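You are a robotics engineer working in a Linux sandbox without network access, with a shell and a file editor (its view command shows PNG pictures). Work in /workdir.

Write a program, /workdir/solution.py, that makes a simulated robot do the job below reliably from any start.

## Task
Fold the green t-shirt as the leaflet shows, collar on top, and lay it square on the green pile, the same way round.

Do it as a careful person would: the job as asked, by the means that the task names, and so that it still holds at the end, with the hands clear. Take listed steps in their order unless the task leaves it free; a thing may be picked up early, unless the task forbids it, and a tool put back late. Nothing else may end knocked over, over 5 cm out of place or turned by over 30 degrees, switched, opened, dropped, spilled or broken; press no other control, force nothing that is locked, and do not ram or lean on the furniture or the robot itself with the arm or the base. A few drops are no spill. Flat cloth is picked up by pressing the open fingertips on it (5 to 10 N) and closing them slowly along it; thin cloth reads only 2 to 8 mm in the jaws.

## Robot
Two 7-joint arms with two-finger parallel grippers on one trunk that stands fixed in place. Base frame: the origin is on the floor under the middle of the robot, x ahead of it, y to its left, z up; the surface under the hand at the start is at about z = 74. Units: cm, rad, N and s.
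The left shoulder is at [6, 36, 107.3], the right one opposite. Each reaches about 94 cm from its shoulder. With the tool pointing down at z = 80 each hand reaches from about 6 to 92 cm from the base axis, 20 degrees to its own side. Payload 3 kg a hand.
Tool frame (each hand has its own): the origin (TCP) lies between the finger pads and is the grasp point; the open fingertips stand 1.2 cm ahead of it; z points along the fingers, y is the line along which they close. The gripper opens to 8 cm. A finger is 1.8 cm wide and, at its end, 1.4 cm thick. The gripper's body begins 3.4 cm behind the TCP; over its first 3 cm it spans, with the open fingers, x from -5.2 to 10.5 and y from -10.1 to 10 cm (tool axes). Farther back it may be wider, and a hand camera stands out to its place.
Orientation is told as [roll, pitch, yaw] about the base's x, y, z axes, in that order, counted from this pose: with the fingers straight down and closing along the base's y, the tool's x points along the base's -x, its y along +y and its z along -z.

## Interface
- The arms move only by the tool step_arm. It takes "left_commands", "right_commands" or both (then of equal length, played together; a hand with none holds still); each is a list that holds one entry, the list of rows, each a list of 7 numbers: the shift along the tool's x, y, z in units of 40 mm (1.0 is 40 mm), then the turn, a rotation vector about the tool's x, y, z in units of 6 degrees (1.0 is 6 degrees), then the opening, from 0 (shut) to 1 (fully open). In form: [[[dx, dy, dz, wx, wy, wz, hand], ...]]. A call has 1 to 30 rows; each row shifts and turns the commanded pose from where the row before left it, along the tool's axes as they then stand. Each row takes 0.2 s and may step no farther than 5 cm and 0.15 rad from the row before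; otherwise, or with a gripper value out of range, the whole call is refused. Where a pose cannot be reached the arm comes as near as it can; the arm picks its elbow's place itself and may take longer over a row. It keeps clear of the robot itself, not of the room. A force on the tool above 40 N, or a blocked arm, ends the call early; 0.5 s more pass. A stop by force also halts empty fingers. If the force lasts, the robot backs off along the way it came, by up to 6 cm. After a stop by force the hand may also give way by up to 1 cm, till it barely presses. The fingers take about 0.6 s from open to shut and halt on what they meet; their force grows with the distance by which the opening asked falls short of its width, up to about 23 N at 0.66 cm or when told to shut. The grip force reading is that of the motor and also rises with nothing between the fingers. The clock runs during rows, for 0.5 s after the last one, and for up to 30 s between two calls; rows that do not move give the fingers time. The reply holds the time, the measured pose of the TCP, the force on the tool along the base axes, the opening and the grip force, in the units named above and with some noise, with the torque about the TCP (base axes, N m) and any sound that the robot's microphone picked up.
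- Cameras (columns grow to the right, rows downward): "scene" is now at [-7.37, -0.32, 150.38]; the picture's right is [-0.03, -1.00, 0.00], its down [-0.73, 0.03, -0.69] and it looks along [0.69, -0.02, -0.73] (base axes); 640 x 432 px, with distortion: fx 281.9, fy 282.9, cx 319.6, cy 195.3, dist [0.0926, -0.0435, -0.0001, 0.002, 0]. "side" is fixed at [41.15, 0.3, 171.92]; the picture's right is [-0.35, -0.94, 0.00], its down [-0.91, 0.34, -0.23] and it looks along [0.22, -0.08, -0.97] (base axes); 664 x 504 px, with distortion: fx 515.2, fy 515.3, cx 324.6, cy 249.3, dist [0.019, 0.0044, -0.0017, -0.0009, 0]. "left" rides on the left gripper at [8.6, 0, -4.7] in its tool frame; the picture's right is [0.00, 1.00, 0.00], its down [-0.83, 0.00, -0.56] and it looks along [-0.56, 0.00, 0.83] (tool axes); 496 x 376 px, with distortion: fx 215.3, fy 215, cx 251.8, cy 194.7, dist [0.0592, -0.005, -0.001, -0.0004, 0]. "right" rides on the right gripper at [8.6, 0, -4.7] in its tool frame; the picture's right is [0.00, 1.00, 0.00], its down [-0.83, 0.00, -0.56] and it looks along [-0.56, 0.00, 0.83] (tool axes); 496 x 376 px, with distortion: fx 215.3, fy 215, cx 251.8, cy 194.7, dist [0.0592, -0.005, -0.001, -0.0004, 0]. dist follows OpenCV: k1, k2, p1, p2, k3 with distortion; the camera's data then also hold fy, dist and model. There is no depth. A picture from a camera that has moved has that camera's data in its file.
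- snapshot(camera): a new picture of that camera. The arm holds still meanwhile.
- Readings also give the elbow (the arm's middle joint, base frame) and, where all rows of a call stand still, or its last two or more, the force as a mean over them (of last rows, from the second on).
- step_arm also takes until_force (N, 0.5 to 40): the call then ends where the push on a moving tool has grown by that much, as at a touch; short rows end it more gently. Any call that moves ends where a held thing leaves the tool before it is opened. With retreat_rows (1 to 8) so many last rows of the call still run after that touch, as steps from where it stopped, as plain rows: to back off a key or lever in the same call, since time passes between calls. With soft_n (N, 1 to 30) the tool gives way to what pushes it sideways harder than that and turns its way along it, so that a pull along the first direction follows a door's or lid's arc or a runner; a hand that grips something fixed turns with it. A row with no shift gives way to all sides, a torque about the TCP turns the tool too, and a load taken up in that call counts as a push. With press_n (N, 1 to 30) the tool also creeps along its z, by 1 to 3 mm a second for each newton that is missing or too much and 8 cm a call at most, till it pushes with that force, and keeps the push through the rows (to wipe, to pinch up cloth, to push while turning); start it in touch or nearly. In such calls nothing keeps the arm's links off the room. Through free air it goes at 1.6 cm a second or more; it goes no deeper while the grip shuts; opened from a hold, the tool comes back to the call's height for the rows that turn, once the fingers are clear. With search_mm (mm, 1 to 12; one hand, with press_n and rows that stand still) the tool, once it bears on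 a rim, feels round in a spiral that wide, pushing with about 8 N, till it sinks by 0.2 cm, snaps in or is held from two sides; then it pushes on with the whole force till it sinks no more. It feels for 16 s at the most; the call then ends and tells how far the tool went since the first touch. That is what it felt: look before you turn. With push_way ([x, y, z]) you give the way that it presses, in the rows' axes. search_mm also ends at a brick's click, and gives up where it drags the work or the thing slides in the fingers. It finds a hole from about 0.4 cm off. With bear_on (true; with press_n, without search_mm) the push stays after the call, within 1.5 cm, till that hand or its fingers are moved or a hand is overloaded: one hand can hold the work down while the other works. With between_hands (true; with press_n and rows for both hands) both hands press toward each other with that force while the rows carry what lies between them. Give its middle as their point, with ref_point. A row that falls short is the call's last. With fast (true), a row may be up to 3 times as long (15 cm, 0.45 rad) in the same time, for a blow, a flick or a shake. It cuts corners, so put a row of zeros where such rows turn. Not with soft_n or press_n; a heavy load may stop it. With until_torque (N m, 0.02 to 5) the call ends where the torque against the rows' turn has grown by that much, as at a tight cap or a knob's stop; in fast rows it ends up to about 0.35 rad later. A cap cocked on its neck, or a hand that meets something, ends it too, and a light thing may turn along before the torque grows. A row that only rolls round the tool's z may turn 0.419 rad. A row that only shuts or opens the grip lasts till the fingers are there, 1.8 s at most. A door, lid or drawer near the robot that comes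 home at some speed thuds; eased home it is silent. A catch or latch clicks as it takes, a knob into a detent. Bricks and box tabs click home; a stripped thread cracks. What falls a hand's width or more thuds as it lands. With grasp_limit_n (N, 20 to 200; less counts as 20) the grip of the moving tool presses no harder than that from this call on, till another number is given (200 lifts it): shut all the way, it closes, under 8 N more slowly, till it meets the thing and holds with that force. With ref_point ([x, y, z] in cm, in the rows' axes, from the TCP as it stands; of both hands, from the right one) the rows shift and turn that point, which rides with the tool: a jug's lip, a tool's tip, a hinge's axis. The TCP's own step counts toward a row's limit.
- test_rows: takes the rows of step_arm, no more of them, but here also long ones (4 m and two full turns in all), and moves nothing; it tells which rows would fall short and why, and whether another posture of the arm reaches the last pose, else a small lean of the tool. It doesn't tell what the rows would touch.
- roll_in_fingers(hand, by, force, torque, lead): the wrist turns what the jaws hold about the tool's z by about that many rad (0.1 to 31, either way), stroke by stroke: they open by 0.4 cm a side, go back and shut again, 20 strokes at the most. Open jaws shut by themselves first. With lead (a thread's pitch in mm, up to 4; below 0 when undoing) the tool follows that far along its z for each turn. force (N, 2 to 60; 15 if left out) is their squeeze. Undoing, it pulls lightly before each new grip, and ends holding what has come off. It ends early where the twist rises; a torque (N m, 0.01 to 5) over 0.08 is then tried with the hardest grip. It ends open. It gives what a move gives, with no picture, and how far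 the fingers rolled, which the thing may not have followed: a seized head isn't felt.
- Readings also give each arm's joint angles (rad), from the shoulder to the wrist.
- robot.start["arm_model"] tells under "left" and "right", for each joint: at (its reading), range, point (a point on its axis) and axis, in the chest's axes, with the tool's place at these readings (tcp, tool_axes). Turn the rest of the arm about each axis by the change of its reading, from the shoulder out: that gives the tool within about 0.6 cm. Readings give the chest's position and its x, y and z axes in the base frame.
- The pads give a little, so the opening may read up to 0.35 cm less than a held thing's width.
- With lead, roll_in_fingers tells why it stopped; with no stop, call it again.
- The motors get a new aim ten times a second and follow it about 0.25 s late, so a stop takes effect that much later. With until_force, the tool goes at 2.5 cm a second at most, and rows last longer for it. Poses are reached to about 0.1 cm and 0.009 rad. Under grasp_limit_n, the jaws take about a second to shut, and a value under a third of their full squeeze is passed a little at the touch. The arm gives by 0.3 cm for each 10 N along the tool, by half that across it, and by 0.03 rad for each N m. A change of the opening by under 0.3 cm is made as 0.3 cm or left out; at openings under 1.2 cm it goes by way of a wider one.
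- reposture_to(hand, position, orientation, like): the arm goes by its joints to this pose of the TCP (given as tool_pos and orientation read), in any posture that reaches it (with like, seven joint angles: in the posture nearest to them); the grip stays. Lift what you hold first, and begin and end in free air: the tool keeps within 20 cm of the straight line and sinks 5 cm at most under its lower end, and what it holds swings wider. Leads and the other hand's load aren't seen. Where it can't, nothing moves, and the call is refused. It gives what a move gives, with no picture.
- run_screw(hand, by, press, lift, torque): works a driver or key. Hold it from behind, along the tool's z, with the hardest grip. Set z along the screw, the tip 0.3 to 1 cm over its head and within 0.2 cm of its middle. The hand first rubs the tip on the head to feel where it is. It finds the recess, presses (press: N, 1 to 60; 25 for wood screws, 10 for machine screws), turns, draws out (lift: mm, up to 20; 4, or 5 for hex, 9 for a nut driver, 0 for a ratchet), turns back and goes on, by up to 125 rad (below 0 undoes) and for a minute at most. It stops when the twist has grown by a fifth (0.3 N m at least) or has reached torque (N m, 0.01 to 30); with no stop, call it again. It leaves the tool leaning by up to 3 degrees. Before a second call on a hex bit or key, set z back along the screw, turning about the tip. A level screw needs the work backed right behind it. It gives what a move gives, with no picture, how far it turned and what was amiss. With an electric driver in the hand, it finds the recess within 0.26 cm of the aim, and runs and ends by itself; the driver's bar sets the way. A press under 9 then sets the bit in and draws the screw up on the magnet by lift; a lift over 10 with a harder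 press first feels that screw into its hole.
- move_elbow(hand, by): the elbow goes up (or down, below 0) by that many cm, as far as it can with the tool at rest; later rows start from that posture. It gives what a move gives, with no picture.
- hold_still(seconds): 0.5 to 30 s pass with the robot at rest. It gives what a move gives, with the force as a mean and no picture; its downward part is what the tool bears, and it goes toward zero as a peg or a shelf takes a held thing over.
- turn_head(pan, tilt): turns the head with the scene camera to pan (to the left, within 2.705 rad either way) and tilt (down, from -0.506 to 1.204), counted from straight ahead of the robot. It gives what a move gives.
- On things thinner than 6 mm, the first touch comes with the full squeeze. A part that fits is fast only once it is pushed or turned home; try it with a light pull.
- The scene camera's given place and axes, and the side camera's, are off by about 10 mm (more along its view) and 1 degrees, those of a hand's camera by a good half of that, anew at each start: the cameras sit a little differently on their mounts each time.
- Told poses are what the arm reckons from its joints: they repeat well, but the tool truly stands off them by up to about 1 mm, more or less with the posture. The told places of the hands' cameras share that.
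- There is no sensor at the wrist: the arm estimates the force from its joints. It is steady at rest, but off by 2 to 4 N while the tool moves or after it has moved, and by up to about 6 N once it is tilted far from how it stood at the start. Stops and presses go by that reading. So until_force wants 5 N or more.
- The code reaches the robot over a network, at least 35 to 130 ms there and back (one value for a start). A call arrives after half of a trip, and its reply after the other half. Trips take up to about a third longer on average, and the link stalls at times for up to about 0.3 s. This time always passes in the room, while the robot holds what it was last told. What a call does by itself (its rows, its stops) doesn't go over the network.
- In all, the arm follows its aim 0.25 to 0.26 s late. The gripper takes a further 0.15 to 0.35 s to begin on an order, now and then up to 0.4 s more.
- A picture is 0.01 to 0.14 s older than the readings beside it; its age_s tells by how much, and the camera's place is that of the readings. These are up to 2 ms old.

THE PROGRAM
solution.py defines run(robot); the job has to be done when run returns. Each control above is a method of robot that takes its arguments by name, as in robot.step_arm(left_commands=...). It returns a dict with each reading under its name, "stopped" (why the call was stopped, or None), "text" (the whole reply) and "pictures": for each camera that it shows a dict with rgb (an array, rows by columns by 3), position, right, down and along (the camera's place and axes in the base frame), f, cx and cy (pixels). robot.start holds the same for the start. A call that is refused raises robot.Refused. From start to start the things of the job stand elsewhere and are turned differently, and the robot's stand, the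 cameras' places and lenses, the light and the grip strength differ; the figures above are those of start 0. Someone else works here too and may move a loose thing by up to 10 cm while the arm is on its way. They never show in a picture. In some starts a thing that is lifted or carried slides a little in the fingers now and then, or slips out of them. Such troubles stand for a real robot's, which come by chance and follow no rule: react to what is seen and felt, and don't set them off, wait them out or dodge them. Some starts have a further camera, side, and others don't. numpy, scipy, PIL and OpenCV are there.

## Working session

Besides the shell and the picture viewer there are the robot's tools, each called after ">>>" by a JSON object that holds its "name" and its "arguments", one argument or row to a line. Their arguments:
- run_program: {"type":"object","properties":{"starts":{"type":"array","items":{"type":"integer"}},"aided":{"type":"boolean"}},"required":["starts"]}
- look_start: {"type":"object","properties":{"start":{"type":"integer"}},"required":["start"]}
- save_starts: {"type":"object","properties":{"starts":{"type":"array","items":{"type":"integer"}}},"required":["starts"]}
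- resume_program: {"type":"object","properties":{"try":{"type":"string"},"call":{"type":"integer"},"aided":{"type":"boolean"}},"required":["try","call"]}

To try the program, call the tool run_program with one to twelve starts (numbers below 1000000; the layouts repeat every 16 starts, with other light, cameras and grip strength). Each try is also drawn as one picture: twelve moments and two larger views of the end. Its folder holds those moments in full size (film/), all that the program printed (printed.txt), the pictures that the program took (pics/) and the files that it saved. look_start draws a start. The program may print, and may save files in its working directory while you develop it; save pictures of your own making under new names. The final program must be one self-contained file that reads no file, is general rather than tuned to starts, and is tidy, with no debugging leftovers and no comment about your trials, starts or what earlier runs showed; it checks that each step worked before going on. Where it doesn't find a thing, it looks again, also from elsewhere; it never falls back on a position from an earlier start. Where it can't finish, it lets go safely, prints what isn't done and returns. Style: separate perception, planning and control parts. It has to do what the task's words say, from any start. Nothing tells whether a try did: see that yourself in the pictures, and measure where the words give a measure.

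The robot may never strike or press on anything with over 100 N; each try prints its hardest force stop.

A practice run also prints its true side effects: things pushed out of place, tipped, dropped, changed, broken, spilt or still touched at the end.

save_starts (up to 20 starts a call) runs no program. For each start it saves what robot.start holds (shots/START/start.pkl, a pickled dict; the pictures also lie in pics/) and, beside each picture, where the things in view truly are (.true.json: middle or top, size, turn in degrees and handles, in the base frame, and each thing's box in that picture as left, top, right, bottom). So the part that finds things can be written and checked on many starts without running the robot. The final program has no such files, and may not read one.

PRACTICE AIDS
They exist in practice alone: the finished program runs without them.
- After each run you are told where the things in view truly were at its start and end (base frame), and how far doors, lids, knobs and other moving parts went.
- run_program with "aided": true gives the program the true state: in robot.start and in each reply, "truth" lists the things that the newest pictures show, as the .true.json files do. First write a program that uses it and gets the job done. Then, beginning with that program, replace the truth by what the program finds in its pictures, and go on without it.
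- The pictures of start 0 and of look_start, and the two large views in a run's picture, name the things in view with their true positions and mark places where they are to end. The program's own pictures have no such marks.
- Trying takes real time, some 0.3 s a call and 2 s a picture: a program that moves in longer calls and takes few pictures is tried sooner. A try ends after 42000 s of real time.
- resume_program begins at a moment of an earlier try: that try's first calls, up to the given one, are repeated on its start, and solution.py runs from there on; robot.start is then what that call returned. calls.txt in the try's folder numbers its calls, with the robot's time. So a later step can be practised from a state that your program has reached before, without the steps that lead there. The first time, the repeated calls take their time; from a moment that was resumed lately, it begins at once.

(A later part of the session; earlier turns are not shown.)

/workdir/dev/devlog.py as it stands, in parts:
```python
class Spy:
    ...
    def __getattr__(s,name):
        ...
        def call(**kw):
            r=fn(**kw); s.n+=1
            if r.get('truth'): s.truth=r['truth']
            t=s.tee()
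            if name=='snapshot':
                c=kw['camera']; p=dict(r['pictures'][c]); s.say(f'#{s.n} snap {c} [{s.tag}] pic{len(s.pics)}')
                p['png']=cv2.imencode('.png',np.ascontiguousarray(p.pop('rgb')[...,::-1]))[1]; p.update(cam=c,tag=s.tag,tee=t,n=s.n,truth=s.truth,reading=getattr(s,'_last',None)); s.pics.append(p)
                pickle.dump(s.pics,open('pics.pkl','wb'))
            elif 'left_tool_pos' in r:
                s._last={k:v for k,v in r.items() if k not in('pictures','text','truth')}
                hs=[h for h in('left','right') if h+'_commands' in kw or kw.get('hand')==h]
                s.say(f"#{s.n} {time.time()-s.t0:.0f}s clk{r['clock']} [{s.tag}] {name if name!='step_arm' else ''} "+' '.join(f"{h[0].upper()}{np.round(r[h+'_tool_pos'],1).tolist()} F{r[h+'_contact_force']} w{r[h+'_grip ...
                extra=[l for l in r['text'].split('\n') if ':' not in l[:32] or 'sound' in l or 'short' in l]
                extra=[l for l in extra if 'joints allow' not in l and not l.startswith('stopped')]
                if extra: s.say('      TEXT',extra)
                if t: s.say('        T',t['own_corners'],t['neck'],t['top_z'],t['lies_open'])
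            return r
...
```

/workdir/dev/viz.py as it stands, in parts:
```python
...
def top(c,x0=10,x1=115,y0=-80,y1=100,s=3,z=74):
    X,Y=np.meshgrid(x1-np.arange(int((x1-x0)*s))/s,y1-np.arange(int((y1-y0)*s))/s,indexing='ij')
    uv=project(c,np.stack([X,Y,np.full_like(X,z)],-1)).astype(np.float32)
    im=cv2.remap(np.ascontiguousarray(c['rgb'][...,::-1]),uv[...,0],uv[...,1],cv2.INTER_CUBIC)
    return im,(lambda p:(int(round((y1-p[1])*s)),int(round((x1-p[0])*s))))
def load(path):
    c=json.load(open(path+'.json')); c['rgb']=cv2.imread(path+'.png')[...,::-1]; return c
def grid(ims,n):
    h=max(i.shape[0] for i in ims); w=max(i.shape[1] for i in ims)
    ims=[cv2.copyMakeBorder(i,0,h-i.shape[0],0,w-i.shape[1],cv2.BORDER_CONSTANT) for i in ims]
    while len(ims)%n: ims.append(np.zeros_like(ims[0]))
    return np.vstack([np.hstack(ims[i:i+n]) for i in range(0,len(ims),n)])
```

>>> {"name": "run_program", "arguments": {
  "starts": [13,8,9,15,6,0,5,12,29,25,16,21],
  "aided": true
}}

```text
start 13: the program crashed; ended at 83 s after 49 calls; force stops 0; side effects: spare tee is still touched; picture: runs/004_start13/film.png
truly, at the start (base frame, cm): green t-shirt middle [46.5, -10.2, 76.8], its own corners (two of the hem, then the upper outer ends) [[46.8, -16.7, 74.2], [54.2, -11.2, 74.2], [55.8, -7.5, 74.1], [40.1, -17.0, 74.1]], the middle of its top edge [45.3, -0.1, 74.2], 20% lying open; t-shirt leaflet middle [71.8, -23.1, 87.3], turned -92.0 degrees; folded green t-shirt middle [42.4, -44.5, 77.1], turned -89.0 degrees; folded green t-shirt middle [43.5, -45.3, 75.0], turned -92.0 degrees
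truly, at the end (base frame, cm): green t-shirt middle [36.2, 3.5, 74.7], its own corners (two of the hem, then the upper outer ends) [[55.8, 17.9, 75.1], [53.6, -12.8, 74.2], [26.4, -19.6, 76.0], [29.3, 21.6, 77.1]], the middle of its top edge [32.4, 3.0, 77.0], 67% lying open; t-shirt leaflet middle [71.8, -23.1, 87.3], turned -92.0 degrees; folded green t-shirt middle [42.4, -44.5, 77.1], turned -89.0 degrees; folded green t-shirt middle [43.5, -45.3, 75.0], turned -92.0 degrees
Traceback (most recent call last):
  File "solution.py", line 237, in run
    if var==0: fold({h:(ph,n),other(h):(ps,u)},'both')
               ~~~~^^^^^^^^^^^^^^^^^^^^^^^^^^^^^^^^^^^
  File "solution.py", line 233, in fold
    S.tag=tag; pinch(S,A,{g:(p,cl,None) for g,(p,cl) in spots.items()},3.5)
               ~~~~~^^^^^^^^^^^^^^^^^^^^^^^^^^^^^^^^^^^^^^^^^^^^^^^^^^^^^^^
  File "solution.py", line 169, in pinch
    A.move({h:Pose(at(p,Z+TIP-0.4),lean=A.aim[h][4:6])},speed=2.5,ease=False,until_force=force)
    ~~~~~~^^^^^^^^^^^^^^^^^^^^^^^^^^^^^^^^^^^^^^^^^^^^^^^^^^^^^^^^^^^^^^^^^^^^^^^^^^^^^^^^^^^^^
  File "solution.py", line 112, in move
    return self._play(self._sample(ways, speed, ease), **options)
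           ~~~~~~~~~~^^^^^^^^^^^^^^^^^^^^^^^^^^^^^^^^^^^^^^^^^^^^
  File "solution.py", line 101, in _play
    self.reading = self.robot.step_arm(**rows, **options)
                   ~~~~~~~~~~~~~~~~~~~^^^^^^^^^^^^^^^^^^^
  File "solution.py", line 129, in call
    r=fn(**kw); s.n+=1
Refused: row 1 steps farther than a row can; nothing moved

start 8: the program ran to its end; ended at 107 s after 68 calls; force stops 0; side effects: none; picture: runs/004_start8/film.png
truly, at the start (base frame, cm): green t-shirt middle [46.2, 5.5, 76.8], its own corners (two of the hem, then the upper outer ends) [[45.8, -1.0, 74.2], [53.7, 3.7, 74.2], [55.7, 7.3, 74.1], [39.1, -0.6, 74.1]], the middle of its top edge [46.0, 15.7, 74.2], 20% lying open; t-shirt leaflet middle [73.3, 6.6, 87.3], turned -84.0 degrees; folded green t-shirt middle [43.1, -35.2, 77.1], turned -106.0 degrees; folded green t-shirt middle [43.7, -36.3, 75.0], turned -109.0 degrees
truly, at the end (base frame, cm): green t-shirt middle [37.5, 6.4, 75.4], its own corners (two of the hem, then the upper outer ends) [[58.9, 10.1, 75.3], [56.8, 3.9, 75.6], [23.8, 5.1, 78.8], [33.6, 6.3, 79.0]], the middle of its top edge [33.5, 6.7, 74.6], 35% lying open; folded green t-shirt middle [43.1, -35.2, 77.1], turned -106.0 degrees; folded green t-shirt middle [43.7, -36.3, 75.0], turned -109.0 degrees

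start 9: the program crashed; ended at 110 s after 66 calls; force stops 0; side effects: none; picture: runs/004_start9/film.png
truly, at the start (base frame, cm): green t-shirt middle [53.7, 4.2, 76.8], its own corners (two of the hem, then the upper outer ends) [[52.0, -2.1, 74.2], [60.7, 0.9, 74.2], [63.4, 3.9, 74.1], [45.5, -0.3, 74.1]], the middle of its top edge [55.6, 14.2, 74.2], 20% lying open; folded green t-shirt middle [48.3, -39.0, 77.1], turned -108.0 degrees; folded green t-shirt middle [48.9, -39.9, 75.0], turned -111.0 degrees; t-shirt leaflet middle [86.3, -2.8, 87.3], turned -108.0 degrees
truly, at the end (base frame, cm): green t-shirt middle [47.9, 8.7, 74.8], its own corners (two of the hem, then the upper outer ends) [[70.0, 17.3, 75.3], [67.0, -9.5, 75.6], [40.1, 8.8, 76.4], [38.3, 22.8, 76.8]], the middle of its top edge [31.6, 8.2, 74.2], 62% lying open; t-shirt leaflet middle [86.3, -2.8, 87.3], turned -108.0 degrees
Traceback (most recent call last):
  File "solution.py", line 244, in run
    else: fold({h:(oc[hem]-n*1.0+u*1.5 if nm=='hem' else pm,n)},nm)
          ~~~~^^^^^^^^^^^^^^^^^^^^^^^^^^^^^^^^^^^^^^^^^^^^^^^^^^^^^
  File "solution.py", line 233, in fold
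    S.tag=tag; pinch(S,A,{g:(p,cl,None) for g,(p,cl) in spots.items()},3.5)
               ~~~~~^^^^^^^^^^^^^^^^^^^^^^^^^^^^^^^^^^^^^^^^^^^^^^^^^^^^^^^
  File "solution.py", line 169, in pinch
    A.move({h:Pose(at(p,Z+TIP-0.4),lean=A.aim[h][4:6])},speed=2.5,ease=False,until_force=force)
    ~~~~~~^^^^^^^^^^^^^^^^^^^^^^^^^^^^^^^^^^^^^^^^^^^^^^^^^^^^^^^^^^^^^^^^^^^^^^^^^^^^^^^^^^^^^
  File "solution.py", line 112, in move
    return self._play(self._sample(ways, speed, ease), **options)
           ~~~~~~~~~~^^^^^^^^^^^^^^^^^^^^^^^^^^^^^^^^^^^^^^^^^^^^
  File "solution.py", line 101, in _play
    self.reading = self.robot.step_arm(**rows, **options)
                   ~~~~~~~~~~~~~~~~~~~^^^^^^^^^^^^^^^^^^^
  File "solution.py", line 129, in call
    r=fn(**kw); s.n+=1
Refused: row 1 steps farther than a row can; nothing moved

start 15: the program crashed; ended at 94 s after 65 calls; force stops 0; side effects: none; picture: runs/004_start15/film.png
truly, at the start (base frame, cm): green t-shirt middle [59.3, -17.2, 76.8], its own corners (two of the hem, then the upper outer ends) [[56.7, -23.2, 74.2], [65.7, -21.6, 74.2], [68.8, -19.0, 74.1], [50.6, -20.4, 74.1]], the middle of its top edge [62.8, -7.6, 74.2], 20% lying open; folded green t-shirt middle [53.7, -43.9, 77.1], turned -108.0 degrees; folded green t-shirt middle [54.3, -44.9, 75.0], turned -110.0 degrees
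truly, at the end (base frame, cm): green t-shirt middle [47.3, 4.9, 74.8], its own corners (two of the hem, then the upper outer ends) [[68.1, 18.4, 74.2], [65.6, 1.0, 75.4], [42.5, -1.2, 77.8], [40.6, 27.1, 76.0]], the middle of its top edge [45.6, 2.6, 74.6], 60% lying open; folded green t-shirt middle [53.7, -43.9, 77.1], turned -108.0 degrees; folded green t-shirt middle [54.3, -44.9, 75.0], turned -110.0 degrees
Traceback (most recent call last):
  File "solution.py", line 244, in run
    else: fold({h:(oc[hem]-n*1.0+u*1.5 if nm=='hem' else pm,n)},nm)
          ~~~~^^^^^^^^^^^^^^^^^^^^^^^^^^^^^^^^^^^^^^^^^^^^^^^^^^^^^
  File "solution.py", line 233, in fold
    S.tag=tag; pinch(S,A,{g:(p,cl,None) for g,(p,cl) in spots.items()},3.5)
               ~~~~~^^^^^^^^^^^^^^^^^^^^^^^^^^^^^^^^^^^^^^^^^^^^^^^^^^^^^^^
  File "solution.py", line 169, in pinch
    A.move({h:Pose(at(p,Z+TIP-0.4),lean=A.aim[h][4:6])},speed=2.5,ease=False,until_force=force)
    ~~~~~~^^^^^^^^^^^^^^^^^^^^^^^^^^^^^^^^^^^^^^^^^^^^^^^^^^^^^^^^^^^^^^^^^^^^^^^^^^^^^^^^^^^^^
  File "solution.py", line 112, in move
    return self._play(self._sample(ways, speed, ease), **options)
           ~~~~~~~~~~^^^^^^^^^^^^^^^^^^^^^^^^^^^^^^^^^^^^^^^^^^^^
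  File "solution.py", line 101, in _play
    self.reading = self.robot.step_arm(**rows, **options)
                   ~~~~~~~~~~~~~~~~~~~^^^^^^^^^^^^^^^^^^^
  File "solution.py", line 129, in call
    r=fn(**kw); s.n+=1
Refused: row 1 steps farther than a row can; nothing moved

start 6: the program crashed; ended at 91 s after 55 calls; force stops 0; side effects: none; picture: runs/004_start6/film.png
truly, at the start (base frame, cm): green t-shirt middle [49.8, 7.7, 76.8], its own corners (two of the hem, then the upper outer ends) [[48.2, 1.3, 74.2], [56.9, 4.5, 74.2], [59.5, 7.6, 74.1], [41.7, 3.0, 74.1]], the middle of its top edge [51.5, 17.7, 74.2], 20% lying open; t-shirt leaflet middle [81.3, 3.4, 87.3], turned -88.0 degrees; folded green t-shirt middle [51.1, -32.0, 77.1], turned -91.0 degrees; folded green t-shirt middle [52.1, -33.0, 75.0], turned -94.0 degrees
truly, at the end (base frame, cm): green t-shirt middle [41.9, 11.2, 75.0], its own corners (two of the hem, then the upper outer ends) [[63.3, 23.2, 74.2], [55.9, -6.6, 74.2], [31.1, 11.4, 78.5], [32.2, 28.9, 76.5]], the middle of its top edge [39.0, 7.6, 75.6], 56% lying open; folded green t-shirt middle [51.1, -32.0, 77.1], turned -91.0 degrees
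Traceback (most recent call last):
  File "solution.py", line 244, in run
    else: fold({h:(oc[hem]-n*1.0+u*1.5 if nm=='hem' else pm,n)},nm)
          ~~~~^^^^^^^^^^^^^^^^^^^^^^^^^^^^^^^^^^^^^^^^^^^^^^^^^^^^^
  File "solution.py", line 233, in fold
    S.tag=tag; pinch(S,A,{g:(p,cl,None) for g,(p,cl) in spots.items()},3.5)
               ~~~~~^^^^^^^^^^^^^^^^^^^^^^^^^^^^^^^^^^^^^^^^^^^^^^^^^^^^^^^
  File "solution.py", line 169, in pinch
    A.move({h:Pose(at(p,Z+TIP-0.4),lean=A.aim[h][4:6])},speed=2.5,ease=False,until_force=force)
    ~~~~~~^^^^^^^^^^^^^^^^^^^^^^^^^^^^^^^^^^^^^^^^^^^^^^^^^^^^^^^^^^^^^^^^^^^^^^^^^^^^^^^^^^^^^
  File "solution.py", line 112, in move
    return self._play(self._sample(ways, speed, ease), **options)
           ~~~~~~~~~~^^^^^^^^^^^^^^^^^^^^^^^^^^^^^^^^^^^^^^^^^^^^
  File "solution.py", line 101, in _play
    self.reading = self.robot.step_arm(**rows, **options)
                   ~~~~~~~~~~~~~~~~~~~^^^^^^^^^^^^^^^^^^^
  File "solution.py", line 129, in call
    r=fn(**kw); s.n+=1
Refused: row 1 steps farther than a row can; nothing moved

start 0: the program crashed; ended at 98 s after 66 calls; force stops 0; side effects: none; picture: runs/004_start0/film.png
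truly, at the start (base frame, cm): green t-shirt middle [60.9, -0.6, 76.8], its own corners (two of the hem, then the upper outer ends) [[58.2, -6.6, 74.2], [67.3, -5.0, 74.2], [70.4, -2.3, 74.1], [52.1, -3.9, 74.1]], the middle of its top edge [64.2, 9.0, 74.2], 20% lying open; folded green t-shirt middle [48.6, -24.8, 77.1], turned -64.0 degrees; folded green t-shirt middle [49.8, -25.3, 75.0], turned -67.0 degrees
truly, at the end (base frame, cm): green t-shirt middle [48.9, 24.6, 74.7], its own corners (two of the hem, then the upper outer ends) [[71.9, 35.8, 74.2], [68.9, 20.8, 75.4], [37.1, 23.5, 75.6], [38.2, 41.2, 76.6]], the middle of its top edge [30.1, 19.7, 74.2], 59% lying open; t-shirt leaflet middle [92.0, -3.5, 87.3], turned -91.0 degrees
Traceback (most recent call last):
  File "solution.py", line 244, in run
    else: fold({h:(oc[hem]-n*1.0+u*1.5 if nm=='hem' else pm,n)},nm)
          ~~~~^^^^^^^^^^^^^^^^^^^^^^^^^^^^^^^^^^^^^^^^^^^^^^^^^^^^^
  File "solution.py", line 233, in fold
    S.tag=tag; pinch(S,A,{g:(p,cl,None) for g,(p,cl) in spots.items()},3.5)
               ~~~~~^^^^^^^^^^^^^^^^^^^^^^^^^^^^^^^^^^^^^^^^^^^^^^^^^^^^^^^
  File "solution.py", line 169, in pinch
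    A.move({h:Pose(at(p,Z+TIP-0.4),lean=A.aim[h][4:6])},speed=2.5,ease=False,until_force=force)
    ~~~~~~^^^^^^^^^^^^^^^^^^^^^^^^^^^^^^^^^^^^^^^^^^^^^^^^^^^^^^^^^^^^^^^^^^^^^^^^^^^^^^^^^^^^^
  File "solution.py", line 112, in move
    return self._play(self._sample(ways, speed, ease), **options)
           ~~~~~~~~~~^^^^^^^^^^^^^^^^^^^^^^^^^^^^^^^^^^^^^^^^^^^^
  File "solution.py", line 101, in _play
    self.reading = self.robot.step_arm(**rows, **options)
                   ~~~~~~~~~~~~~~~~~~~^^^^^^^^^^^^^^^^^^^
  File "solution.py", line 129, in call
    r=fn(**kw); s.n+=1
Refused: row 1 steps farther than a row can; nothing moved

start 5: the program crashed; ended at 118 s after 76 calls; force stops 0; side effects: none; picture: runs/004_start5/film.png
truly, at the start (base frame, cm): green t-shirt middle [44.9, 14.8, 76.8], its own corners (two of the hem, then the upper outer ends) [[44.8, 8.3, 74.2], [52.5, 13.2, 74.2], [54.4, 16.8, 74.1], [38.1, 8.5, 74.1]], the middle of its top edge [44.5, 25.0, 74.2], 21% lying open; folded green t-shirt middle [35.5, -25.5, 77.1], turned -83.0 degrees; folded green t-shirt middle [36.9, -25.8, 75.0], turned -86.0 degrees
truly, at the end (base frame, cm): green t-shirt middle [37.3, 16.7, 75.0], its own corners (two of the hem, then the upper outer ends) [[54.2, 30.0, 74.2], [53.3, 1.3, 75.2], [39.9, -0.5, 74.9], [25.3, 37.0, 75.3]], the middle of its top edge [35.9, 16.2, 74.7], 56% lying open; folded green t-shirt middle [35.5, -25.5, 77.1], turned -83.0 degrees; folded green t-shirt middle [36.9, -25.8, 75.0], turned -86.0 degrees; t-shirt leaflet middle [78.8, 16.6, 87.3], turned -82.0 degrees
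Traceback (most recent call last):
  File "solution.py", line 244, in run
    else: fold({h:(oc[hem]-n*1.0+u*1.5 if nm=='hem' else pm,n)},nm)
          ~~~~^^^^^^^^^^^^^^^^^^^^^^^^^^^^^^^^^^^^^^^^^^^^^^^^^^^^^
  File "solution.py", line 233, in fold
    S.tag=tag; pinch(S,A,{g:(p,cl,None) for g,(p,cl) in spots.items()},3.5)
               ~~~~~^^^^^^^^^^^^^^^^^^^^^^^^^^^^^^^^^^^^^^^^^^^^^^^^^^^^^^^
  File "solution.py", line 169, in pinch
    A.move({h:Pose(at(p,Z+TIP-0.4),lean=A.aim[h][4:6])},speed=2.5,ease=False,until_force=force)
    ~~~~~~^^^^^^^^^^^^^^^^^^^^^^^^^^^^^^^^^^^^^^^^^^^^^^^^^^^^^^^^^^^^^^^^^^^^^^^^^^^^^^^^^^^^^
  File "solution.py", line 112, in move
    return self._play(self._sample(ways, speed, ease), **options)
           ~~~~~~~~~~^^^^^^^^^^^^^^^^^^^^^^^^^^^^^^^^^^^^^^^^^^^^
  File "solution.py", line 101, in _play
    self.reading = self.robot.step_arm(**rows, **options)
                   ~~~~~~~~~~~~~~~~~~~^^^^^^^^^^^^^^^^^^^
  File "solution.py", line 129, in call
    r=fn(**kw); s.n+=1
Refused: row 1 steps farther than a row can; nothing moved

start 12: the program crashed; ended at 101 s after 65 calls; force stops 0; side effects: none; picture: runs/004_start12/film.png
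truly, at the start (base frame, cm): green t-shirt middle [59.8, -1.0, 76.8], its own corners (two of the hem, then the upper outer ends) [[58.3, -7.4, 74.2], [66.9, -4.2, 74.2], [69.5, -1.0, 74.1], [51.8, -5.8, 74.1]], the middle of its top edge [61.4, 9.0, 74.2], 21% lying open; folded green t-shirt middle [52.3, -27.9, 77.1], turned -73.0 degrees; folded green t-shirt middle [53.7, -27.8, 75.0], turned -76.0 degrees; t-shirt leaflet middle [86.7, 3.7, 87.3], turned -79.0 degrees
truly, at the end (base frame, cm): green t-shirt middle [44.3, 13.5, 74.6], its own corners (two of the hem, then the upper outer ends) [[65.0, 28.2, 75.3], [62.6, -3.7, 74.5], [40.2, -7.9, 75.8], [37.2, 31.5, 76.7]], the middle of its top edge [43.0, 13.2, 75.2], 70% lying open; folded green t-shirt middle [52.3, -27.9, 77.1], turned -73.0 degrees; folded green t-shirt middle [53.7, -27.8, 75.0], turned -76.0 degrees; t-shirt leaflet middle [86.7, 3.7, 87.3], turned -79.0 degrees
Traceback (most recent call last):
  File "solution.py", line 244, in run
    else: fold({h:(oc[hem]-n*1.0+u*1.5 if nm=='hem' else pm,n)},nm)
          ~~~~^^^^^^^^^^^^^^^^^^^^^^^^^^^^^^^^^^^^^^^^^^^^^^^^^^^^^
  File "solution.py", line 233, in fold
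    S.tag=tag; pinch(S,A,{g:(p,cl,None) for g,(p,cl) in spots.items()},3.5)
               ~~~~~^^^^^^^^^^^^^^^^^^^^^^^^^^^^^^^^^^^^^^^^^^^^^^^^^^^^^^^
  File "solution.py", line 169, in pinch
    A.move({h:Pose(at(p,Z+TIP-0.4),lean=A.aim[h][4:6])},speed=2.5,ease=False,until_force=force)
    ~~~~~~^^^^^^^^^^^^^^^^^^^^^^^^^^^^^^^^^^^^^^^^^^^^^^^^^^^^^^^^^^^^^^^^^^^^^^^^^^^^^^^^^^^^^
  File "solution.py", line 112, in move
    return self._play(self._sample(ways, speed, ease), **options)
           ~~~~~~~~~~^^^^^^^^^^^^^^^^^^^^^^^^^^^^^^^^^^^^^^^^^^^^
  File "solution.py", line 101, in _play
    self.reading = self.robot.step_arm(**rows, **options)
                   ~~~~~~~~~~~~~~~~~~~^^^^^^^^^^^^^^^^^^^
  File "solution.py", line 129, in call
    r=fn(**kw); s.n+=1
Refused: row 1 steps farther than a row can; nothing moved

start 29: the program crashed; ended at 89 s after 49 calls; force stops 0; side effects: spare tee is still touched; picture: runs/004_start29/film.png
truly, at the start (base frame, cm): green t-shirt middle [46.5, -10.2, 76.8], its own corners (two of the hem, then the upper outer ends) [[46.8, -16.7, 74.2], [54.2, -11.2, 74.2], [55.8, -7.5, 74.1], [40.1, -17.0, 74.1]], the middle of its top edge [45.3, -0.1, 74.2], 20% lying open; t-shirt leaflet middle [71.8, -23.1, 87.3], turned -92.0 degrees; folded green t-shirt middle [42.4, -44.5, 77.1], turned -89.0 degrees; folded green t-shirt middle [43.5, -45.3, 75.0], turned -92.0 degrees
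truly, at the end (base frame, cm): green t-shirt middle [35.9, 4.1, 74.7], its own corners (two of the hem, then the upper outer ends) [[54.7, 18.6, 74.9], [53.0, -13.3, 74.4], [26.3, -18.9, 74.8], [29.4, 25.7, 77.9]], the middle of its top edge [35.7, 4.1, 75.5], 65% lying open; t-shirt leaflet middle [71.8, -23.1, 87.3], turned -92.0 degrees; folded green t-shirt middle [42.4, -44.5, 77.1], turned -89.0 degrees; folded green t-shirt middle [43.5, -45.3, 75.0], turned -92.0 degrees
Traceback (most recent call last):
  File "solution.py", line 237, in run
    if var==0: fold({h:(ph,n),other(h):(ps,u)},'both')
               ~~~~^^^^^^^^^^^^^^^^^^^^^^^^^^^^^^^^^^^
  File "solution.py", line 233, in fold
    S.tag=tag; pinch(S,A,{g:(p,cl,None) for g,(p,cl) in spots.items()},3.5)
               ~~~~~^^^^^^^^^^^^^^^^^^^^^^^^^^^^^^^^^^^^^^^^^^^^^^^^^^^^^^^
  File "solution.py", line 169, in pinch
    A.move({h:Pose(at(p,Z+TIP-0.4),lean=A.aim[h][4:6])},speed=2.5,ease=False,until_force=force)
    ~~~~~~^^^^^^^^^^^^^^^^^^^^^^^^^^^^^^^^^^^^^^^^^^^^^^^^^^^^^^^^^^^^^^^^^^^^^^^^^^^^^^^^^^^^^
  File "solution.py", line 112, in move
    return self._play(self._sample(ways, speed, ease), **options)
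           ~~~~~~~~~~^^^^^^^^^^^^^^^^^^^^^^^^^^^^^^^^^^^^^^^^^^^^
  File "solution.py", line 101, in _play
    self.reading = self.robot.step_arm(**rows, **options)
                   ~~~~~~~~~~~~~~~~~~~^^^^^^^^^^^^^^^^^^^
  File "solution.py", line 129, in call
    r=fn(**kw); s.n+=1
Refused: row 1 steps farther than a row can; nothing moved

start 25: the program crashed; ended at 87 s after 55 calls; force stops 0; side effects: none; picture: runs/004_start25/film.png
truly, at the start (base frame, cm): green t-shirt middle [53.7, 4.2, 76.8], its own corners (two of the hem, then the upper outer ends) [[52.0, -2.1, 74.2], [60.7, 0.9, 74.2], [63.4, 3.9, 74.1], [45.5, -0.3, 74.1]], the middle of its top edge [55.6, 14.2, 74.2], 20% lying open; folded green t-shirt middle [48.3, -39.0, 77.1], turned -108.0 degrees; folded green t-shirt middle [48.9, -39.9, 75.0], turned -111.0 degrees
truly, at the end (base frame, cm): green t-shirt middle [47.1, 4.0, 75.0], its own corners (two of the hem, then the upper outer ends) [[65.8, 18.5, 74.2], [67.4, -7.3, 75.4], [39.4, 1.5, 78.3], [39.9, 21.8, 76.9]], the middle of its top edge [46.7, 0.6, 75.3], 54% lying open; folded green t-shirt middle [48.3, -39.0, 77.1], turned -108.0 degrees; t-shirt leaflet middle [86.3, -2.8, 87.3], turned -108.0 degrees
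Traceback (most recent call last):
  File "solution.py", line 244, in run
    else: fold({h:(oc[hem]-n*1.0+u*1.5 if nm=='hem' else pm,n)},nm)
          ~~~~^^^^^^^^^^^^^^^^^^^^^^^^^^^^^^^^^^^^^^^^^^^^^^^^^^^^^
  File "solution.py", line 233, in fold
    S.tag=tag; pinch(S,A,{g:(p,cl,None) for g,(p,cl) in spots.items()},3.5)
               ~~~~~^^^^^^^^^^^^^^^^^^^^^^^^^^^^^^^^^^^^^^^^^^^^^^^^^^^^^^^
  File "solution.py", line 169, in pinch
    A.move({h:Pose(at(p,Z+TIP-0.4),lean=A.aim[h][4:6])},speed=2.5,ease=False,until_force=force)
    ~~~~~~^^^^^^^^^^^^^^^^^^^^^^^^^^^^^^^^^^^^^^^^^^^^^^^^^^^^^^^^^^^^^^^^^^^^^^^^^^^^^^^^^^^^^
  File "solution.py", line 112, in move
    return self._play(self._sample(ways, speed, ease), **options)
           ~~~~~~~~~~^^^^^^^^^^^^^^^^^^^^^^^^^^^^^^^^^^^^^^^^^^^^
  File "solution.py", line 101, in _play
    self.reading = self.robot.step_arm(**rows, **options)
                   ~~~~~~~~~~~~~~~~~~~^^^^^^^^^^^^^^^^^^^
  File "solution.py", line 129, in call
    r=fn(**kw); s.n+=1
Refused: row 1 steps farther than a row can; nothing moved

start 16: the program crashed; ended at 79 s after 56 calls; force stops 0; side effects: none; picture: runs/004_start16/film.png
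truly, at the start (base frame, cm): green t-shirt middle [60.9, -0.6, 76.8], its own corners (two of the hem, then the upper outer ends) [[58.2, -6.6, 74.2], [67.3, -5.0, 74.2], [70.4, -2.3, 74.1], [52.1, -3.9, 74.1]], the middle of its top edge [64.2, 9.0, 74.2], 20% lying open; folded green t-shirt middle [48.6, -24.8, 77.1], turned -64.0 degrees; folded green t-shirt middle [49.8, -25.3, 75.0], turned -67.0 degrees
truly, at the end (base frame, cm): green t-shirt middle [50.0, 19.0, 74.7], its own corners (two of the hem, then the upper outer ends) [[71.0, 36.3, 74.2], [71.7, 3.8, 74.3], [37.7, -5.2, 74.4], [37.3, 39.3, 76.6]], the middle of its top edge [41.8, 17.2, 74.2], 79% lying open; folded green t-shirt middle [48.6, -24.8, 77.1], turned -64.0 degrees; folded green t-shirt middle [49.8, -25.3, 75.0], turned -67.0 degrees; t-shirt leaflet middle [92.0, -3.5, 87.3], turned -91.0 degrees
Traceback (most recent call last):
  File "solution.py", line 242, in run
    q=oc[sl]+d*1.5-u*1.0; S.tag=nm; pinch(S,A,{h:(q,u,None)},3.5)
                                    ~~~~~^^^^^^^^^^^^^^^^^^^^^^^^
  File "solution.py", line 169, in pinch
    A.move({h:Pose(at(p,Z+TIP-0.4),lean=A.aim[h][4:6])},speed=2.5,ease=False,until_force=force)
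    ~~~~~~^^^^^^^^^^^^^^^^^^^^^^^^^^^^^^^^^^^^^^^^^^^^^^^^^^^^^^^^^^^^^^^^^^^^^^^^^^^^^^^^^^^^^
  File "solution.py", line 112, in move
    return self._play(self._sample(ways, speed, ease), **options)
           ~~~~~~~~~~^^^^^^^^^^^^^^^^^^^^^^^^^^^^^^^^^^^^^^^^^^^^
  File "solution.py", line 101, in _play
    self.reading = self.robot.step_arm(**rows, **options)
                   ~~~~~~~~~~~~~~~~~~~^^^^^^^^^^^^^^^^^^^
  File "solution.py", line 129, in call
    r=fn(**kw); s.n+=1
Refused: row 1 steps farther than a row can; nothing moved

start 21: the program crashed; ended at 105 s after 66 calls; force stops 0; side effects: none; picture: runs/004_start21/film.png
truly, at the start (base frame, cm): green t-shirt middle [44.9, 14.8, 76.8], its own corners (two of the hem, then the upper outer ends) [[44.8, 8.3, 74.2], [52.5, 13.2, 74.2], [54.4, 16.8, 74.1], [38.1, 8.5, 74.1]], the middle of its top edge [44.5, 25.0, 74.2], 21% lying open; folded green t-shirt middle [35.5, -25.5, 77.1], turned -83.0 degrees; folded green t-shirt middle [36.9, -25.8, 75.0], turned -86.0 degrees
truly, at the end (base frame, cm): green t-shirt middle [34.7, 17.1, 75.0], its own corners (two of the hem, then the upper outer ends) [[56.4, 28.2, 74.5], [51.3, 5.4, 74.6], [27.1, 16.3, 78.6], [29.0, 34.0, 77.8]], the middle of its top edge [34.5, 12.6, 74.6], 51% lying open
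Traceback (most recent call last):
  File "solution.py", line 244, in run
    else: fold({h:(oc[hem]-n*1.0+u*1.5 if nm=='hem' else pm,n)},nm)
          ~~~~^^^^^^^^^^^^^^^^^^^^^^^^^^^^^^^^^^^^^^^^^^^^^^^^^^^^^
  File "solution.py", line 233, in fold
    S.tag=tag; pinch(S,A,{g:(p,cl,None) for g,(p,cl) in spots.items()},3.5)
               ~~~~~^^^^^^^^^^^^^^^^^^^^^^^^^^^^^^^^^^^^^^^^^^^^^^^^^^^^^^^
  File "solution.py", line 169, in pinch
    A.move({h:Pose(at(p,Z+TIP-0.4),lean=A.aim[h][4:6])},speed=2.5,ease=False,until_force=force)
    ~~~~~~^^^^^^^^^^^^^^^^^^^^^^^^^^^^^^^^^^^^^^^^^^^^^^^^^^^^^^^^^^^^^^^^^^^^^^^^^^^^^^^^^^^^^
  File "solution.py", line 112, in move
    return self._play(self._sample(ways, speed, ease), **options)
           ~~~~~~~~~~^^^^^^^^^^^^^^^^^^^^^^^^^^^^^^^^^^^^^^^^^^^^
  File "solution.py", line 101, in _play
    self.reading = self.robot.step_arm(**rows, **options)
                   ~~~~~~~~~~~~~~~~~~~^^^^^^^^^^^^^^^^^^^
  File "solution.py", line 129, in call
    r=fn(**kw); s.n+=1
Refused: row 1 steps farther than a row can; nothing moved
```

```bash
cd /workdir; for r in runs/004*; do echo $r $(grep -E "^layout|^held|^frame" $r/log.txt | tr '\n' ' ') $(grep "clk" $r/log.txt | tail -1 | cut -c1-22); done
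```

```text
runs/004_start0 layout 0 var 2 held [[3], [2]] frame [[-0.1, -15.9], [0.1, 15.9], [33.7, 25.1], [32.2, -21.9], [40.1, 0.0]] #65 2643s clk98.1 [hem
runs/004_start12 layout 12 var 3 held [[3], [2]] frame [[-0.4, -16.3], [0.4, 16.3], [29.0, 23.7], [27.9, -17.5], [21.5, 0.0]] #64 2624s clk101.1 [mi
runs/004_start13 layout 13 var 0 held [[3], [2]] frame [[-0.9, -15.5], [0.9, 15.5], [27.7, 22.7], [25.7, -18.4], [22.2, 0.0]] #48 2414s clk82.9 [bot
runs/004_start15 layout 15 var 2 held [[3], [2]] frame [[-0.5, -16.1], [0.5, 16.1], [30.7, 23.3], [26.6, -24.4], [21.7, -0.0]] #64 2657s clk93.5 [hem
runs/004_start16 layout 0 var 2 held [[3], [2]] frame [[-1.2, -16.2], [1.2, 16.2], [35.9, 21.9], [32.0, -22.4], [29.7, -0.0]] #55 2191s clk79.0 [sle
runs/004_start21 layout 5 var 3 held [[3], [2]] frame [[-0.6, -16.1], [0.6, 16.1], [31.1, 22.4], [27.8, -19.9], [21.0, 0.0]] #65 2858s clk105.1 [mi
runs/004_start25 layout 9 var 1 held [[3], [2]] frame [[-1.0, -15.9], [1.0, 15.9], [29.1, 22.5], [24.5, -22.0], [20.1, 0.0]] #54 2776s clk86.6 [hem
runs/004_start29 layout 13 var 0 held [[3], [2]] frame [[0.4, -16.1], [-0.4, 16.1], [25.5, 23.7], [26.2, -21.0], [18.1, -0.0]] #48 2570s clk88.8 [bot
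runs/004_start5 layout 5 var 3 held [[3], [1]] held [[3], [2]] frame [[2.0, -14.7], [-2.0, 14.7], [27.2, 24.4], [31.4, -19.7], [19.5, -0.0]] #75 3263s clk117.6 [mi
runs/004_start6 layout 6 var 1 held [[3], [2]] frame [[-1.0, -15.3], [1.0, 15.3], [32.3, 24.3], [29.6, -22.3], [24.2, -0.0]] #54 2568s clk90.9 [hem
runs/004_start8 layout 8 var 0 held [[3], [2]] frame [[-0.6, -15.6], [0.6, 15.6], [32.7, 21.8], [28.5, -20.1], [23.4, 0.0]] #68 3041s clk107.1 [af
runs/004_start9 layout 9 var 1 held [[3], [1, 2]] held [[3], [2]] frame [[0.4, -15.7], [-0.4, 15.7], [28.3, 22.6], [32.6, -15.5], [36.8, -0.0]] #65 3126s clk109.6 [he
```

```bash
cd /workdir; for s in 13 9 16; do grep -v " T " runs/004_start$s/log.txt | tail -4 | cut -c1-330; echo; done; cat runs/004*/log.txt | grep TEXT | cut -c1-260 | sed 's/[0-9.]\+/N/g' | sort | uniq -c | sort -rn | head -12
cat > dev/show.py <<'EOF'
import sys,glob
from viz import *
def pics(run):
    P=pickle.load(open(f'/workdir/runs/{run}/pics.pkl','rb'))
    for p in P: p['rgb']=cv2.imdecode(p['png'],1)[...,::-1]
    return P
def topc(p,c=None,half=(30,34),s=6,mark=True):
    t=p.get('tee'); c=t['centre'] if c is None else c
    im,px=top(p,c[0]-half[0],c[0]+half[0],c[1]-half[1],c[1]+half[1],s)
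    if mark and t:
        for q in t['own_corners']+[t['neck']]: cv2.circle(im,px(q),2,(0,0,255),-1)
    return im
def label(im,t): cv2.putText(im,t,(3,14),0,.45,(0,255,255),1); return im
def runs(n): return sorted((r.split('/')[-1] for r in glob.glob(f'/workdir/runs/{n}_*')),key=lambda r:int(r.split('start')[1].split('_')[0]))
EOF
cd dev; python3 -c "
from show import *
ims=[label(topc(p),r) for r in runs('004') for p in pics(r) if p['tag']=='flat']
cv2.imwrite('../pics/a.png',grid(ims,4))"
```

```text
#46 2277s clk76.7 [both]  R[50.9, -15.2, 79.1] F[-0.1, -0.5, 0.1] w3.6
#47 2324s clk79.6 [both]  R[52.1, -12.6, 75.5] F[1.1, 1.4, 3.3] w3.62 STOP stopped in row 11 (right hand): the force on the tool changed by as much as was asked; the
#48 2414s clk82.9 [both]  L[30.8, -13.2, 87.3] F[-1.2, 1.1, 0.6] w3.49
      TEXT ['left hand out of reach, approached as far as the arm can: row 14 (row 14: the arm would meet the other arm; short by 0.5 cm and 0.0 rad)']

#64 3116s clk104.5 [hem]  R[41.2, 9.3, 87.8] F[1.1, 0.7, -1.3] w7.61
      TEXT ['right hand out of reach, approached as far as the arm can: row 1 (row 1: the arm would meet the other arm; short by 2.7 cm and 0.14 rad)']
#65 3126s clk109.6 [hem]  R[46.3, 5.6, 85.1] F[0.6, 0.7, -1.0] w3.53
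      TEXT ['right hand out of reach, approached as far as the arm can: row 15 (row 15: the arm would meet the other arm; short by 0.5 cm and 0.0 rad)']

#54 2184s clk76.8 [sleeve]  R[53.6, 6.7, 86.3] F[0.9, -3.5, -1.0] w4.97
      TEXT ['right hand out of reach, approached as far as the arm can: row 4 (row 4: the arm would meet the other arm; short by 6.3 cm and 0.279 rad)']
#55 2191s clk79.0 [sleeve]  R[53.0, 6.1, 85.8] F[0.9, 0.0, 0.0] w3.47
      TEXT ['right hand out of reach, approached as far as the arm can: row 3 (row 3: the arm would meet the other arm; short by 0.5 cm and 0.0 rad)']

     41       TEXT ['right hand out of reach, approached as far as the arm can: row N (row N: the arm would meet the other arm; short by N cm and N rad)']
     14       TEXT ['left hand out of reach, approached as far as the arm can: row N (row N: the arm would meet the other arm; short by N cm and N rad)']
```

View /workdir/pics/a.png

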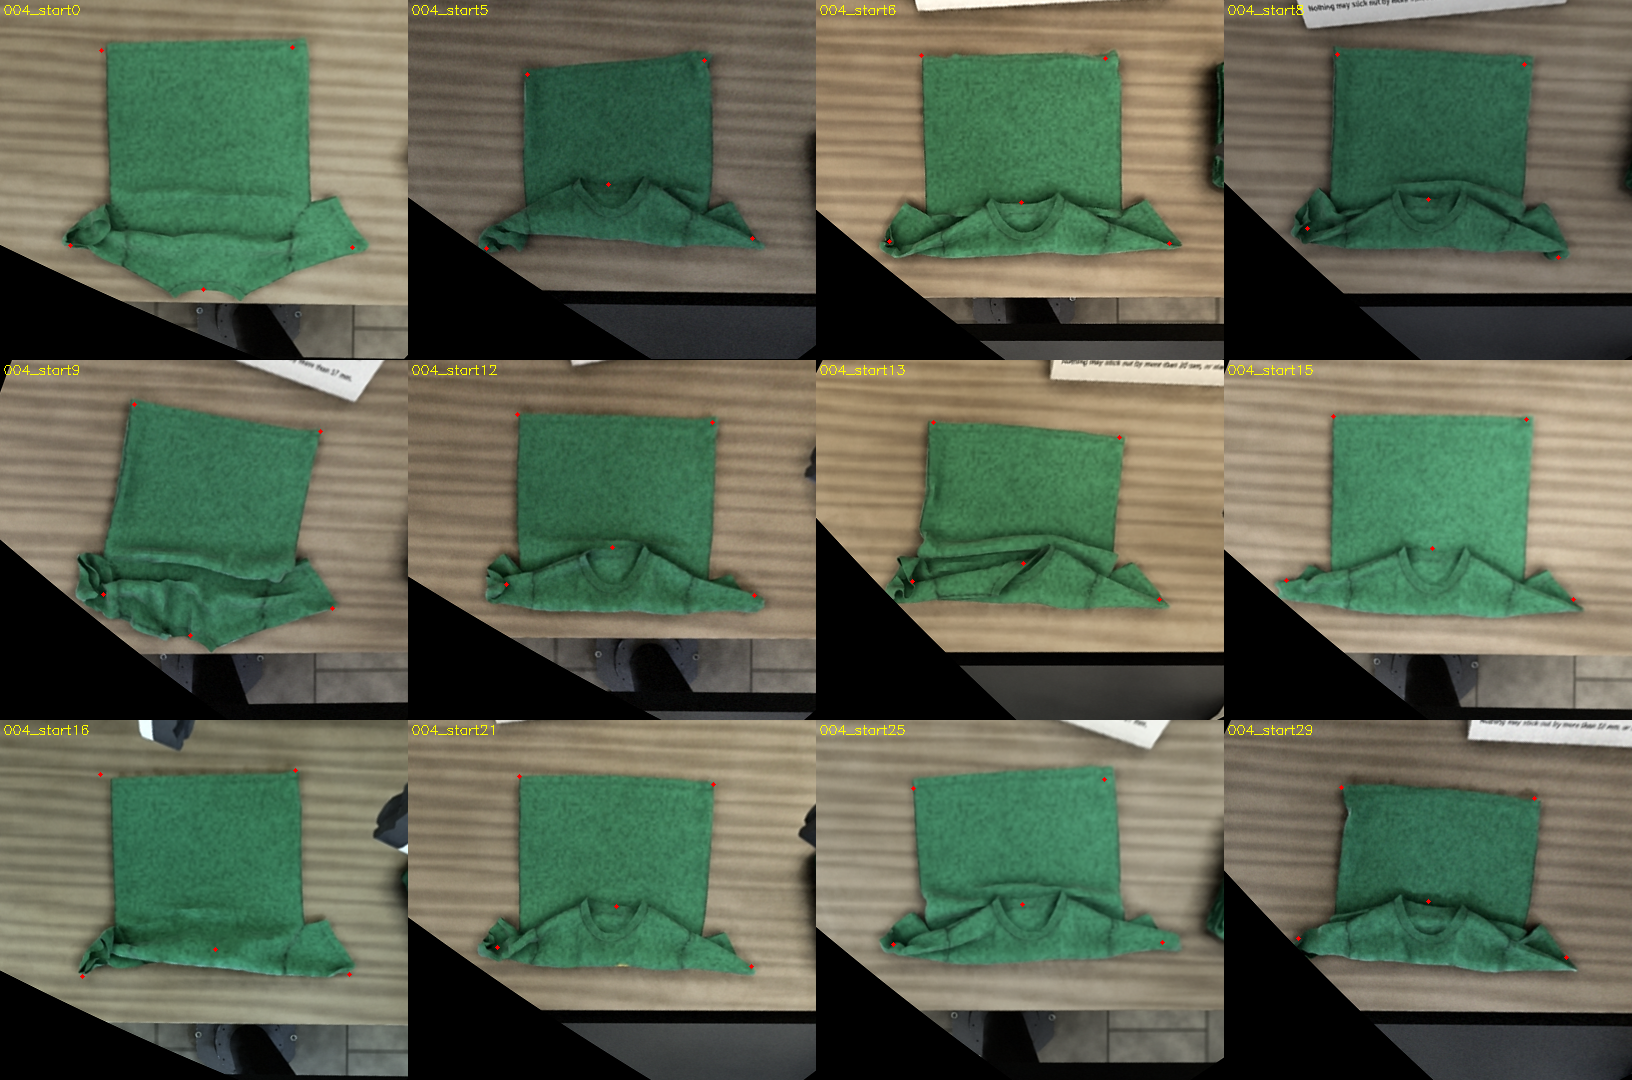

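```bash
cd /workdir/dev; python3 -c "
from show import *
ims=[label(topc(p,s=5),r+' '+p['tag']) for r in runs('004') for p in pics(r) if p['tag'].startswith('after')]
print(len(ims))
cv2.imwrite('../pics/a.png',grid(ims,5))"; grep -v " T " ../runs/004_start0/log.txt | sed -n '16,80p' | cut -c1-150 | grep -v snap
```

```text
16
#15 58s clk12.6 [cal3]  R[34.9, -55.0, 107.9] F[0.3, 0.0, 1.9] w8.0
#16 124s clk14.9 [heap]  L[60.9, -0.7, 78.4] F[0.0, 0.2, 1.0] w8.0
#17 379s clk17.3 [heap]  L[60.9, -0.6, 78.4] F[0.1, -0.7, 0.8] w0.85
#18 532s clk19.2 [heap]  L[51.0, 5.0, 119.9] F[-1.0, -0.7, -1.9] w0.84
#20 709s clk22.1 [hang]  L[51.0, 37.2, 79.0] F[0.1, -0.7, -1.0] w0.84
#21 778s clk23.4 [hang]  L[51.0, 37.3, 79.0] F[0.1, -0.2, -1.3] w7.04
#22 822s clk24.6 [hang]  L[51.0, 37.2, 88.0] F[-0.8, 0.1, -2.2] w7.04
#23 838s clk25.9 [rope1]  L[48.4, 14.3, 109.0] F[0.0, 2.2, -0.4] w7.84
#25 857s clk27.9 [tip1]  L[42.1, 8.8, 77.0] F[-0.1, -1.0, 0.2] w3.98
#26 918s clk29.5 [tip1]  L[42.1, 8.9, 75.4] F[-0.9, 0.1, 1.8] w3.98 STOP stopped in row 5 (left hand): the force on the tool changed by as much as was
#27 966s clk30.7 [tip1]  L[42.1, 8.9, 75.5] F[-0.5, 0.4, 1.4] w0.38
#28 1074s clk32.8 [tip1]  L[50.9, 5.1, 130.0] F[-0.1, 0.3, -1.2] w0.37
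#30 1218s clk35.8 [hang]  L[51.0, 39.1, 92.7] F[-0.8, 0.8, -1.4] w0.37
#31 1327s clk38.0 [rope2]  R[48.6, 3.1, 96.8] F[-1.9, -0.3, 1.5] w8.0
#33 1413s clk39.7 [tip2]  R[54.2, 7.0, 76.9] F[-3.4, -2.3, 2.0] w3.01
#34 1471s clk40.8 [tip2]  R[54.2, 7.0, 76.2] F[-1.6, 1.2, 0.6] w3.01 STOP stopped in row 3 (right hand): the force on the tool changed by as much as w
#35 1528s clk42.0 [tip2]  R[54.2, 7.0, 76.3] F[-1.0, -0.5, -0.1] w0.17
#36 1636s clk44.1 [stretch]  L[53.0, 37.1, 117.9] F[-0.1, 0.3, -0.7] w0.37 R[53.1, -4.9, 118.1] F[-1.6, 0.7, 0.5] w0.17
#37 1741s clk46.6 [stretch]  L[52.9, 40.7, 117.8] F[-0.3, -2.1, -1.0] w0.36 R[53.1, -8.5, 118.0] F[-1.5, 1.8, 0.3] w0.17 STOP stopped in row 9 (left h
held [[3], [2]]
#39 1927s clk50.9 [lay]  L[39.1, 40.0, 76.0] F[1.9, -2.0, 2.8] w0.36 R[39.0, -8.0, 75.9] F[-1.4, 1.9, 1.4] w0.17
#40 1973s clk52.2 [lay]  L[39.0, 40.0, 75.9] F[0.7, 0.6, 1.0] w2.96 R[39.0, -8.0, 75.9] F[-2.0, 0.0, 2.0] w2.98
#41 2002s clk53.5 [lay]  L[39.0, 40.0, 84.8] F[-0.1, 1.1, -0.8] w2.96 R[39.0, -8.0, 84.9] F[0.0, 0.1, 1.0] w2.98
#42 2008s clk55.8 [lay]  R[35.1, -55.1, 108.2] F[-1.5, -1.4, 0.0] w2.98
#43 2012s clk57.5 [flat]  L[49.3, 17.3, 109.0] F[0.2, 1.5, -0.3] w7.97
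frame [[-0.1, -15.9], [0.1, 15.9], [33.7, 25.1], [32.2, -21.9], [40.1, 0.0]]
#45 2026s clk60.5 [hem]  R[69.2, 5.4, 77.0] F[-1.3, -1.2, -0.3] w3.58
#46 2082s clk62.1 [hem]  R[69.4, 5.4, 75.4] F[-1.4, -0.1, 1.1] w3.46 STOP stopped in row 5 (right hand): the force on the tool changed by as much as w
#47 2110s clk63.1 [hem]  R[69.3, 5.4, 75.5] F[-3.8, -1.9, 2.5] w0.38
#48 2179s clk65.0 [hem]  R[68.9, 17.3, 76.2] F[-2.0, -1.7, 0.7] w0.38
#50 2215s clk66.0 [hem]  R[68.9, 17.4, 76.2] F[-0.7, 0.9, 1.4] w2.95
#51 2253s clk67.1 [hem]  R[69.0, 17.4, 85.2] F[-0.8, 0.8, 0.5] w2.98
#52 2262s clk69.0 [after hem]  R[68.0, 17.2, 88.4] F[-1.7, -1.6, 0.5] w3.38
      TEXT ['right hand out of reach, approached as far as the arm can: row 1 (row 1: the arm would meet the other arm; short by 1.1 cm and 0.035 rad)
#54 2270s clk71.3 [sleeve]  R[44.0, -1.0, 77.0] F[-0.6, -0.5, 0.8] w3.53
#55 2309s clk73.0 [sleeve]  R[44.1, -1.1, 75.4] F[-1.3, -1.1, 2.9] w3.53 STOP stopped in row 5 (right hand): the force on the tool changed by as much 
#56 2451s clk78.5 [sleeve]  R[44.0, -1.0, 75.4] F[-1.4, -1.1, 2.5] w0.41
#57 2533s clk81.7 [sleeve]  R[37.4, 25.3, 76.4] F[-0.6, -1.3, 2.8] w0.41
#58 2567s clk82.8 [sleeve]  R[37.4, 25.3, 76.4] F[-0.8, -0.9, 2.4] w3.01
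#59 2595s clk84.0 [sleeve]  R[37.4, 25.3, 85.4] F[-0.4, 0.9, 0.3] w3.01
#60 2609s clk85.5 [after sleeve]  R[38.5, 24.4, 89.7] F[-1.8, 0.7, -0.3] w4.61
      TEXT ['right hand out of reach, approached as far as the arm can: row 2 (row 2: the arm would meet the other arm; short by 6.7 cm and 0.192 rad)
#62 2618s clk88.3 [after sleeve]  R[38.5, 24.3, 95.0] F[-1.9, -0.5, 0.9] w8.0
      TEXT ['right hand out of reach, approached as far as the arm can: row 2 (row 2: the arm would meet the other arm; short by 10.7 cm and 0.244 rad
#63 2620s clk89.0 [hem]  L[49.3, 17.2, 109.0] F[-0.7, -1.1, 1.3] w7.97
      TEXT ['left hand out of reach, approached as far as the arm can: row 1 (row 1: the arm would meet the other arm; short by 0.0 cm and 0.175 rad)'
#64 2635s clk95.6 [hem]  L[56.5, 23.2, 97.4] F[-0.3, 1.1, 0.4] w3.53
#65 2643s clk98.1 [hem]  L[58.7, 25.1, 93.9] F[-1.6, 0.6, 1.0] w3.53
      TEXT ['left hand out of reach, approached as far as the arm can: row 10 (row 10: the arm would meet the other arm; short by 0.5 cm and 0.0 rad)'
```

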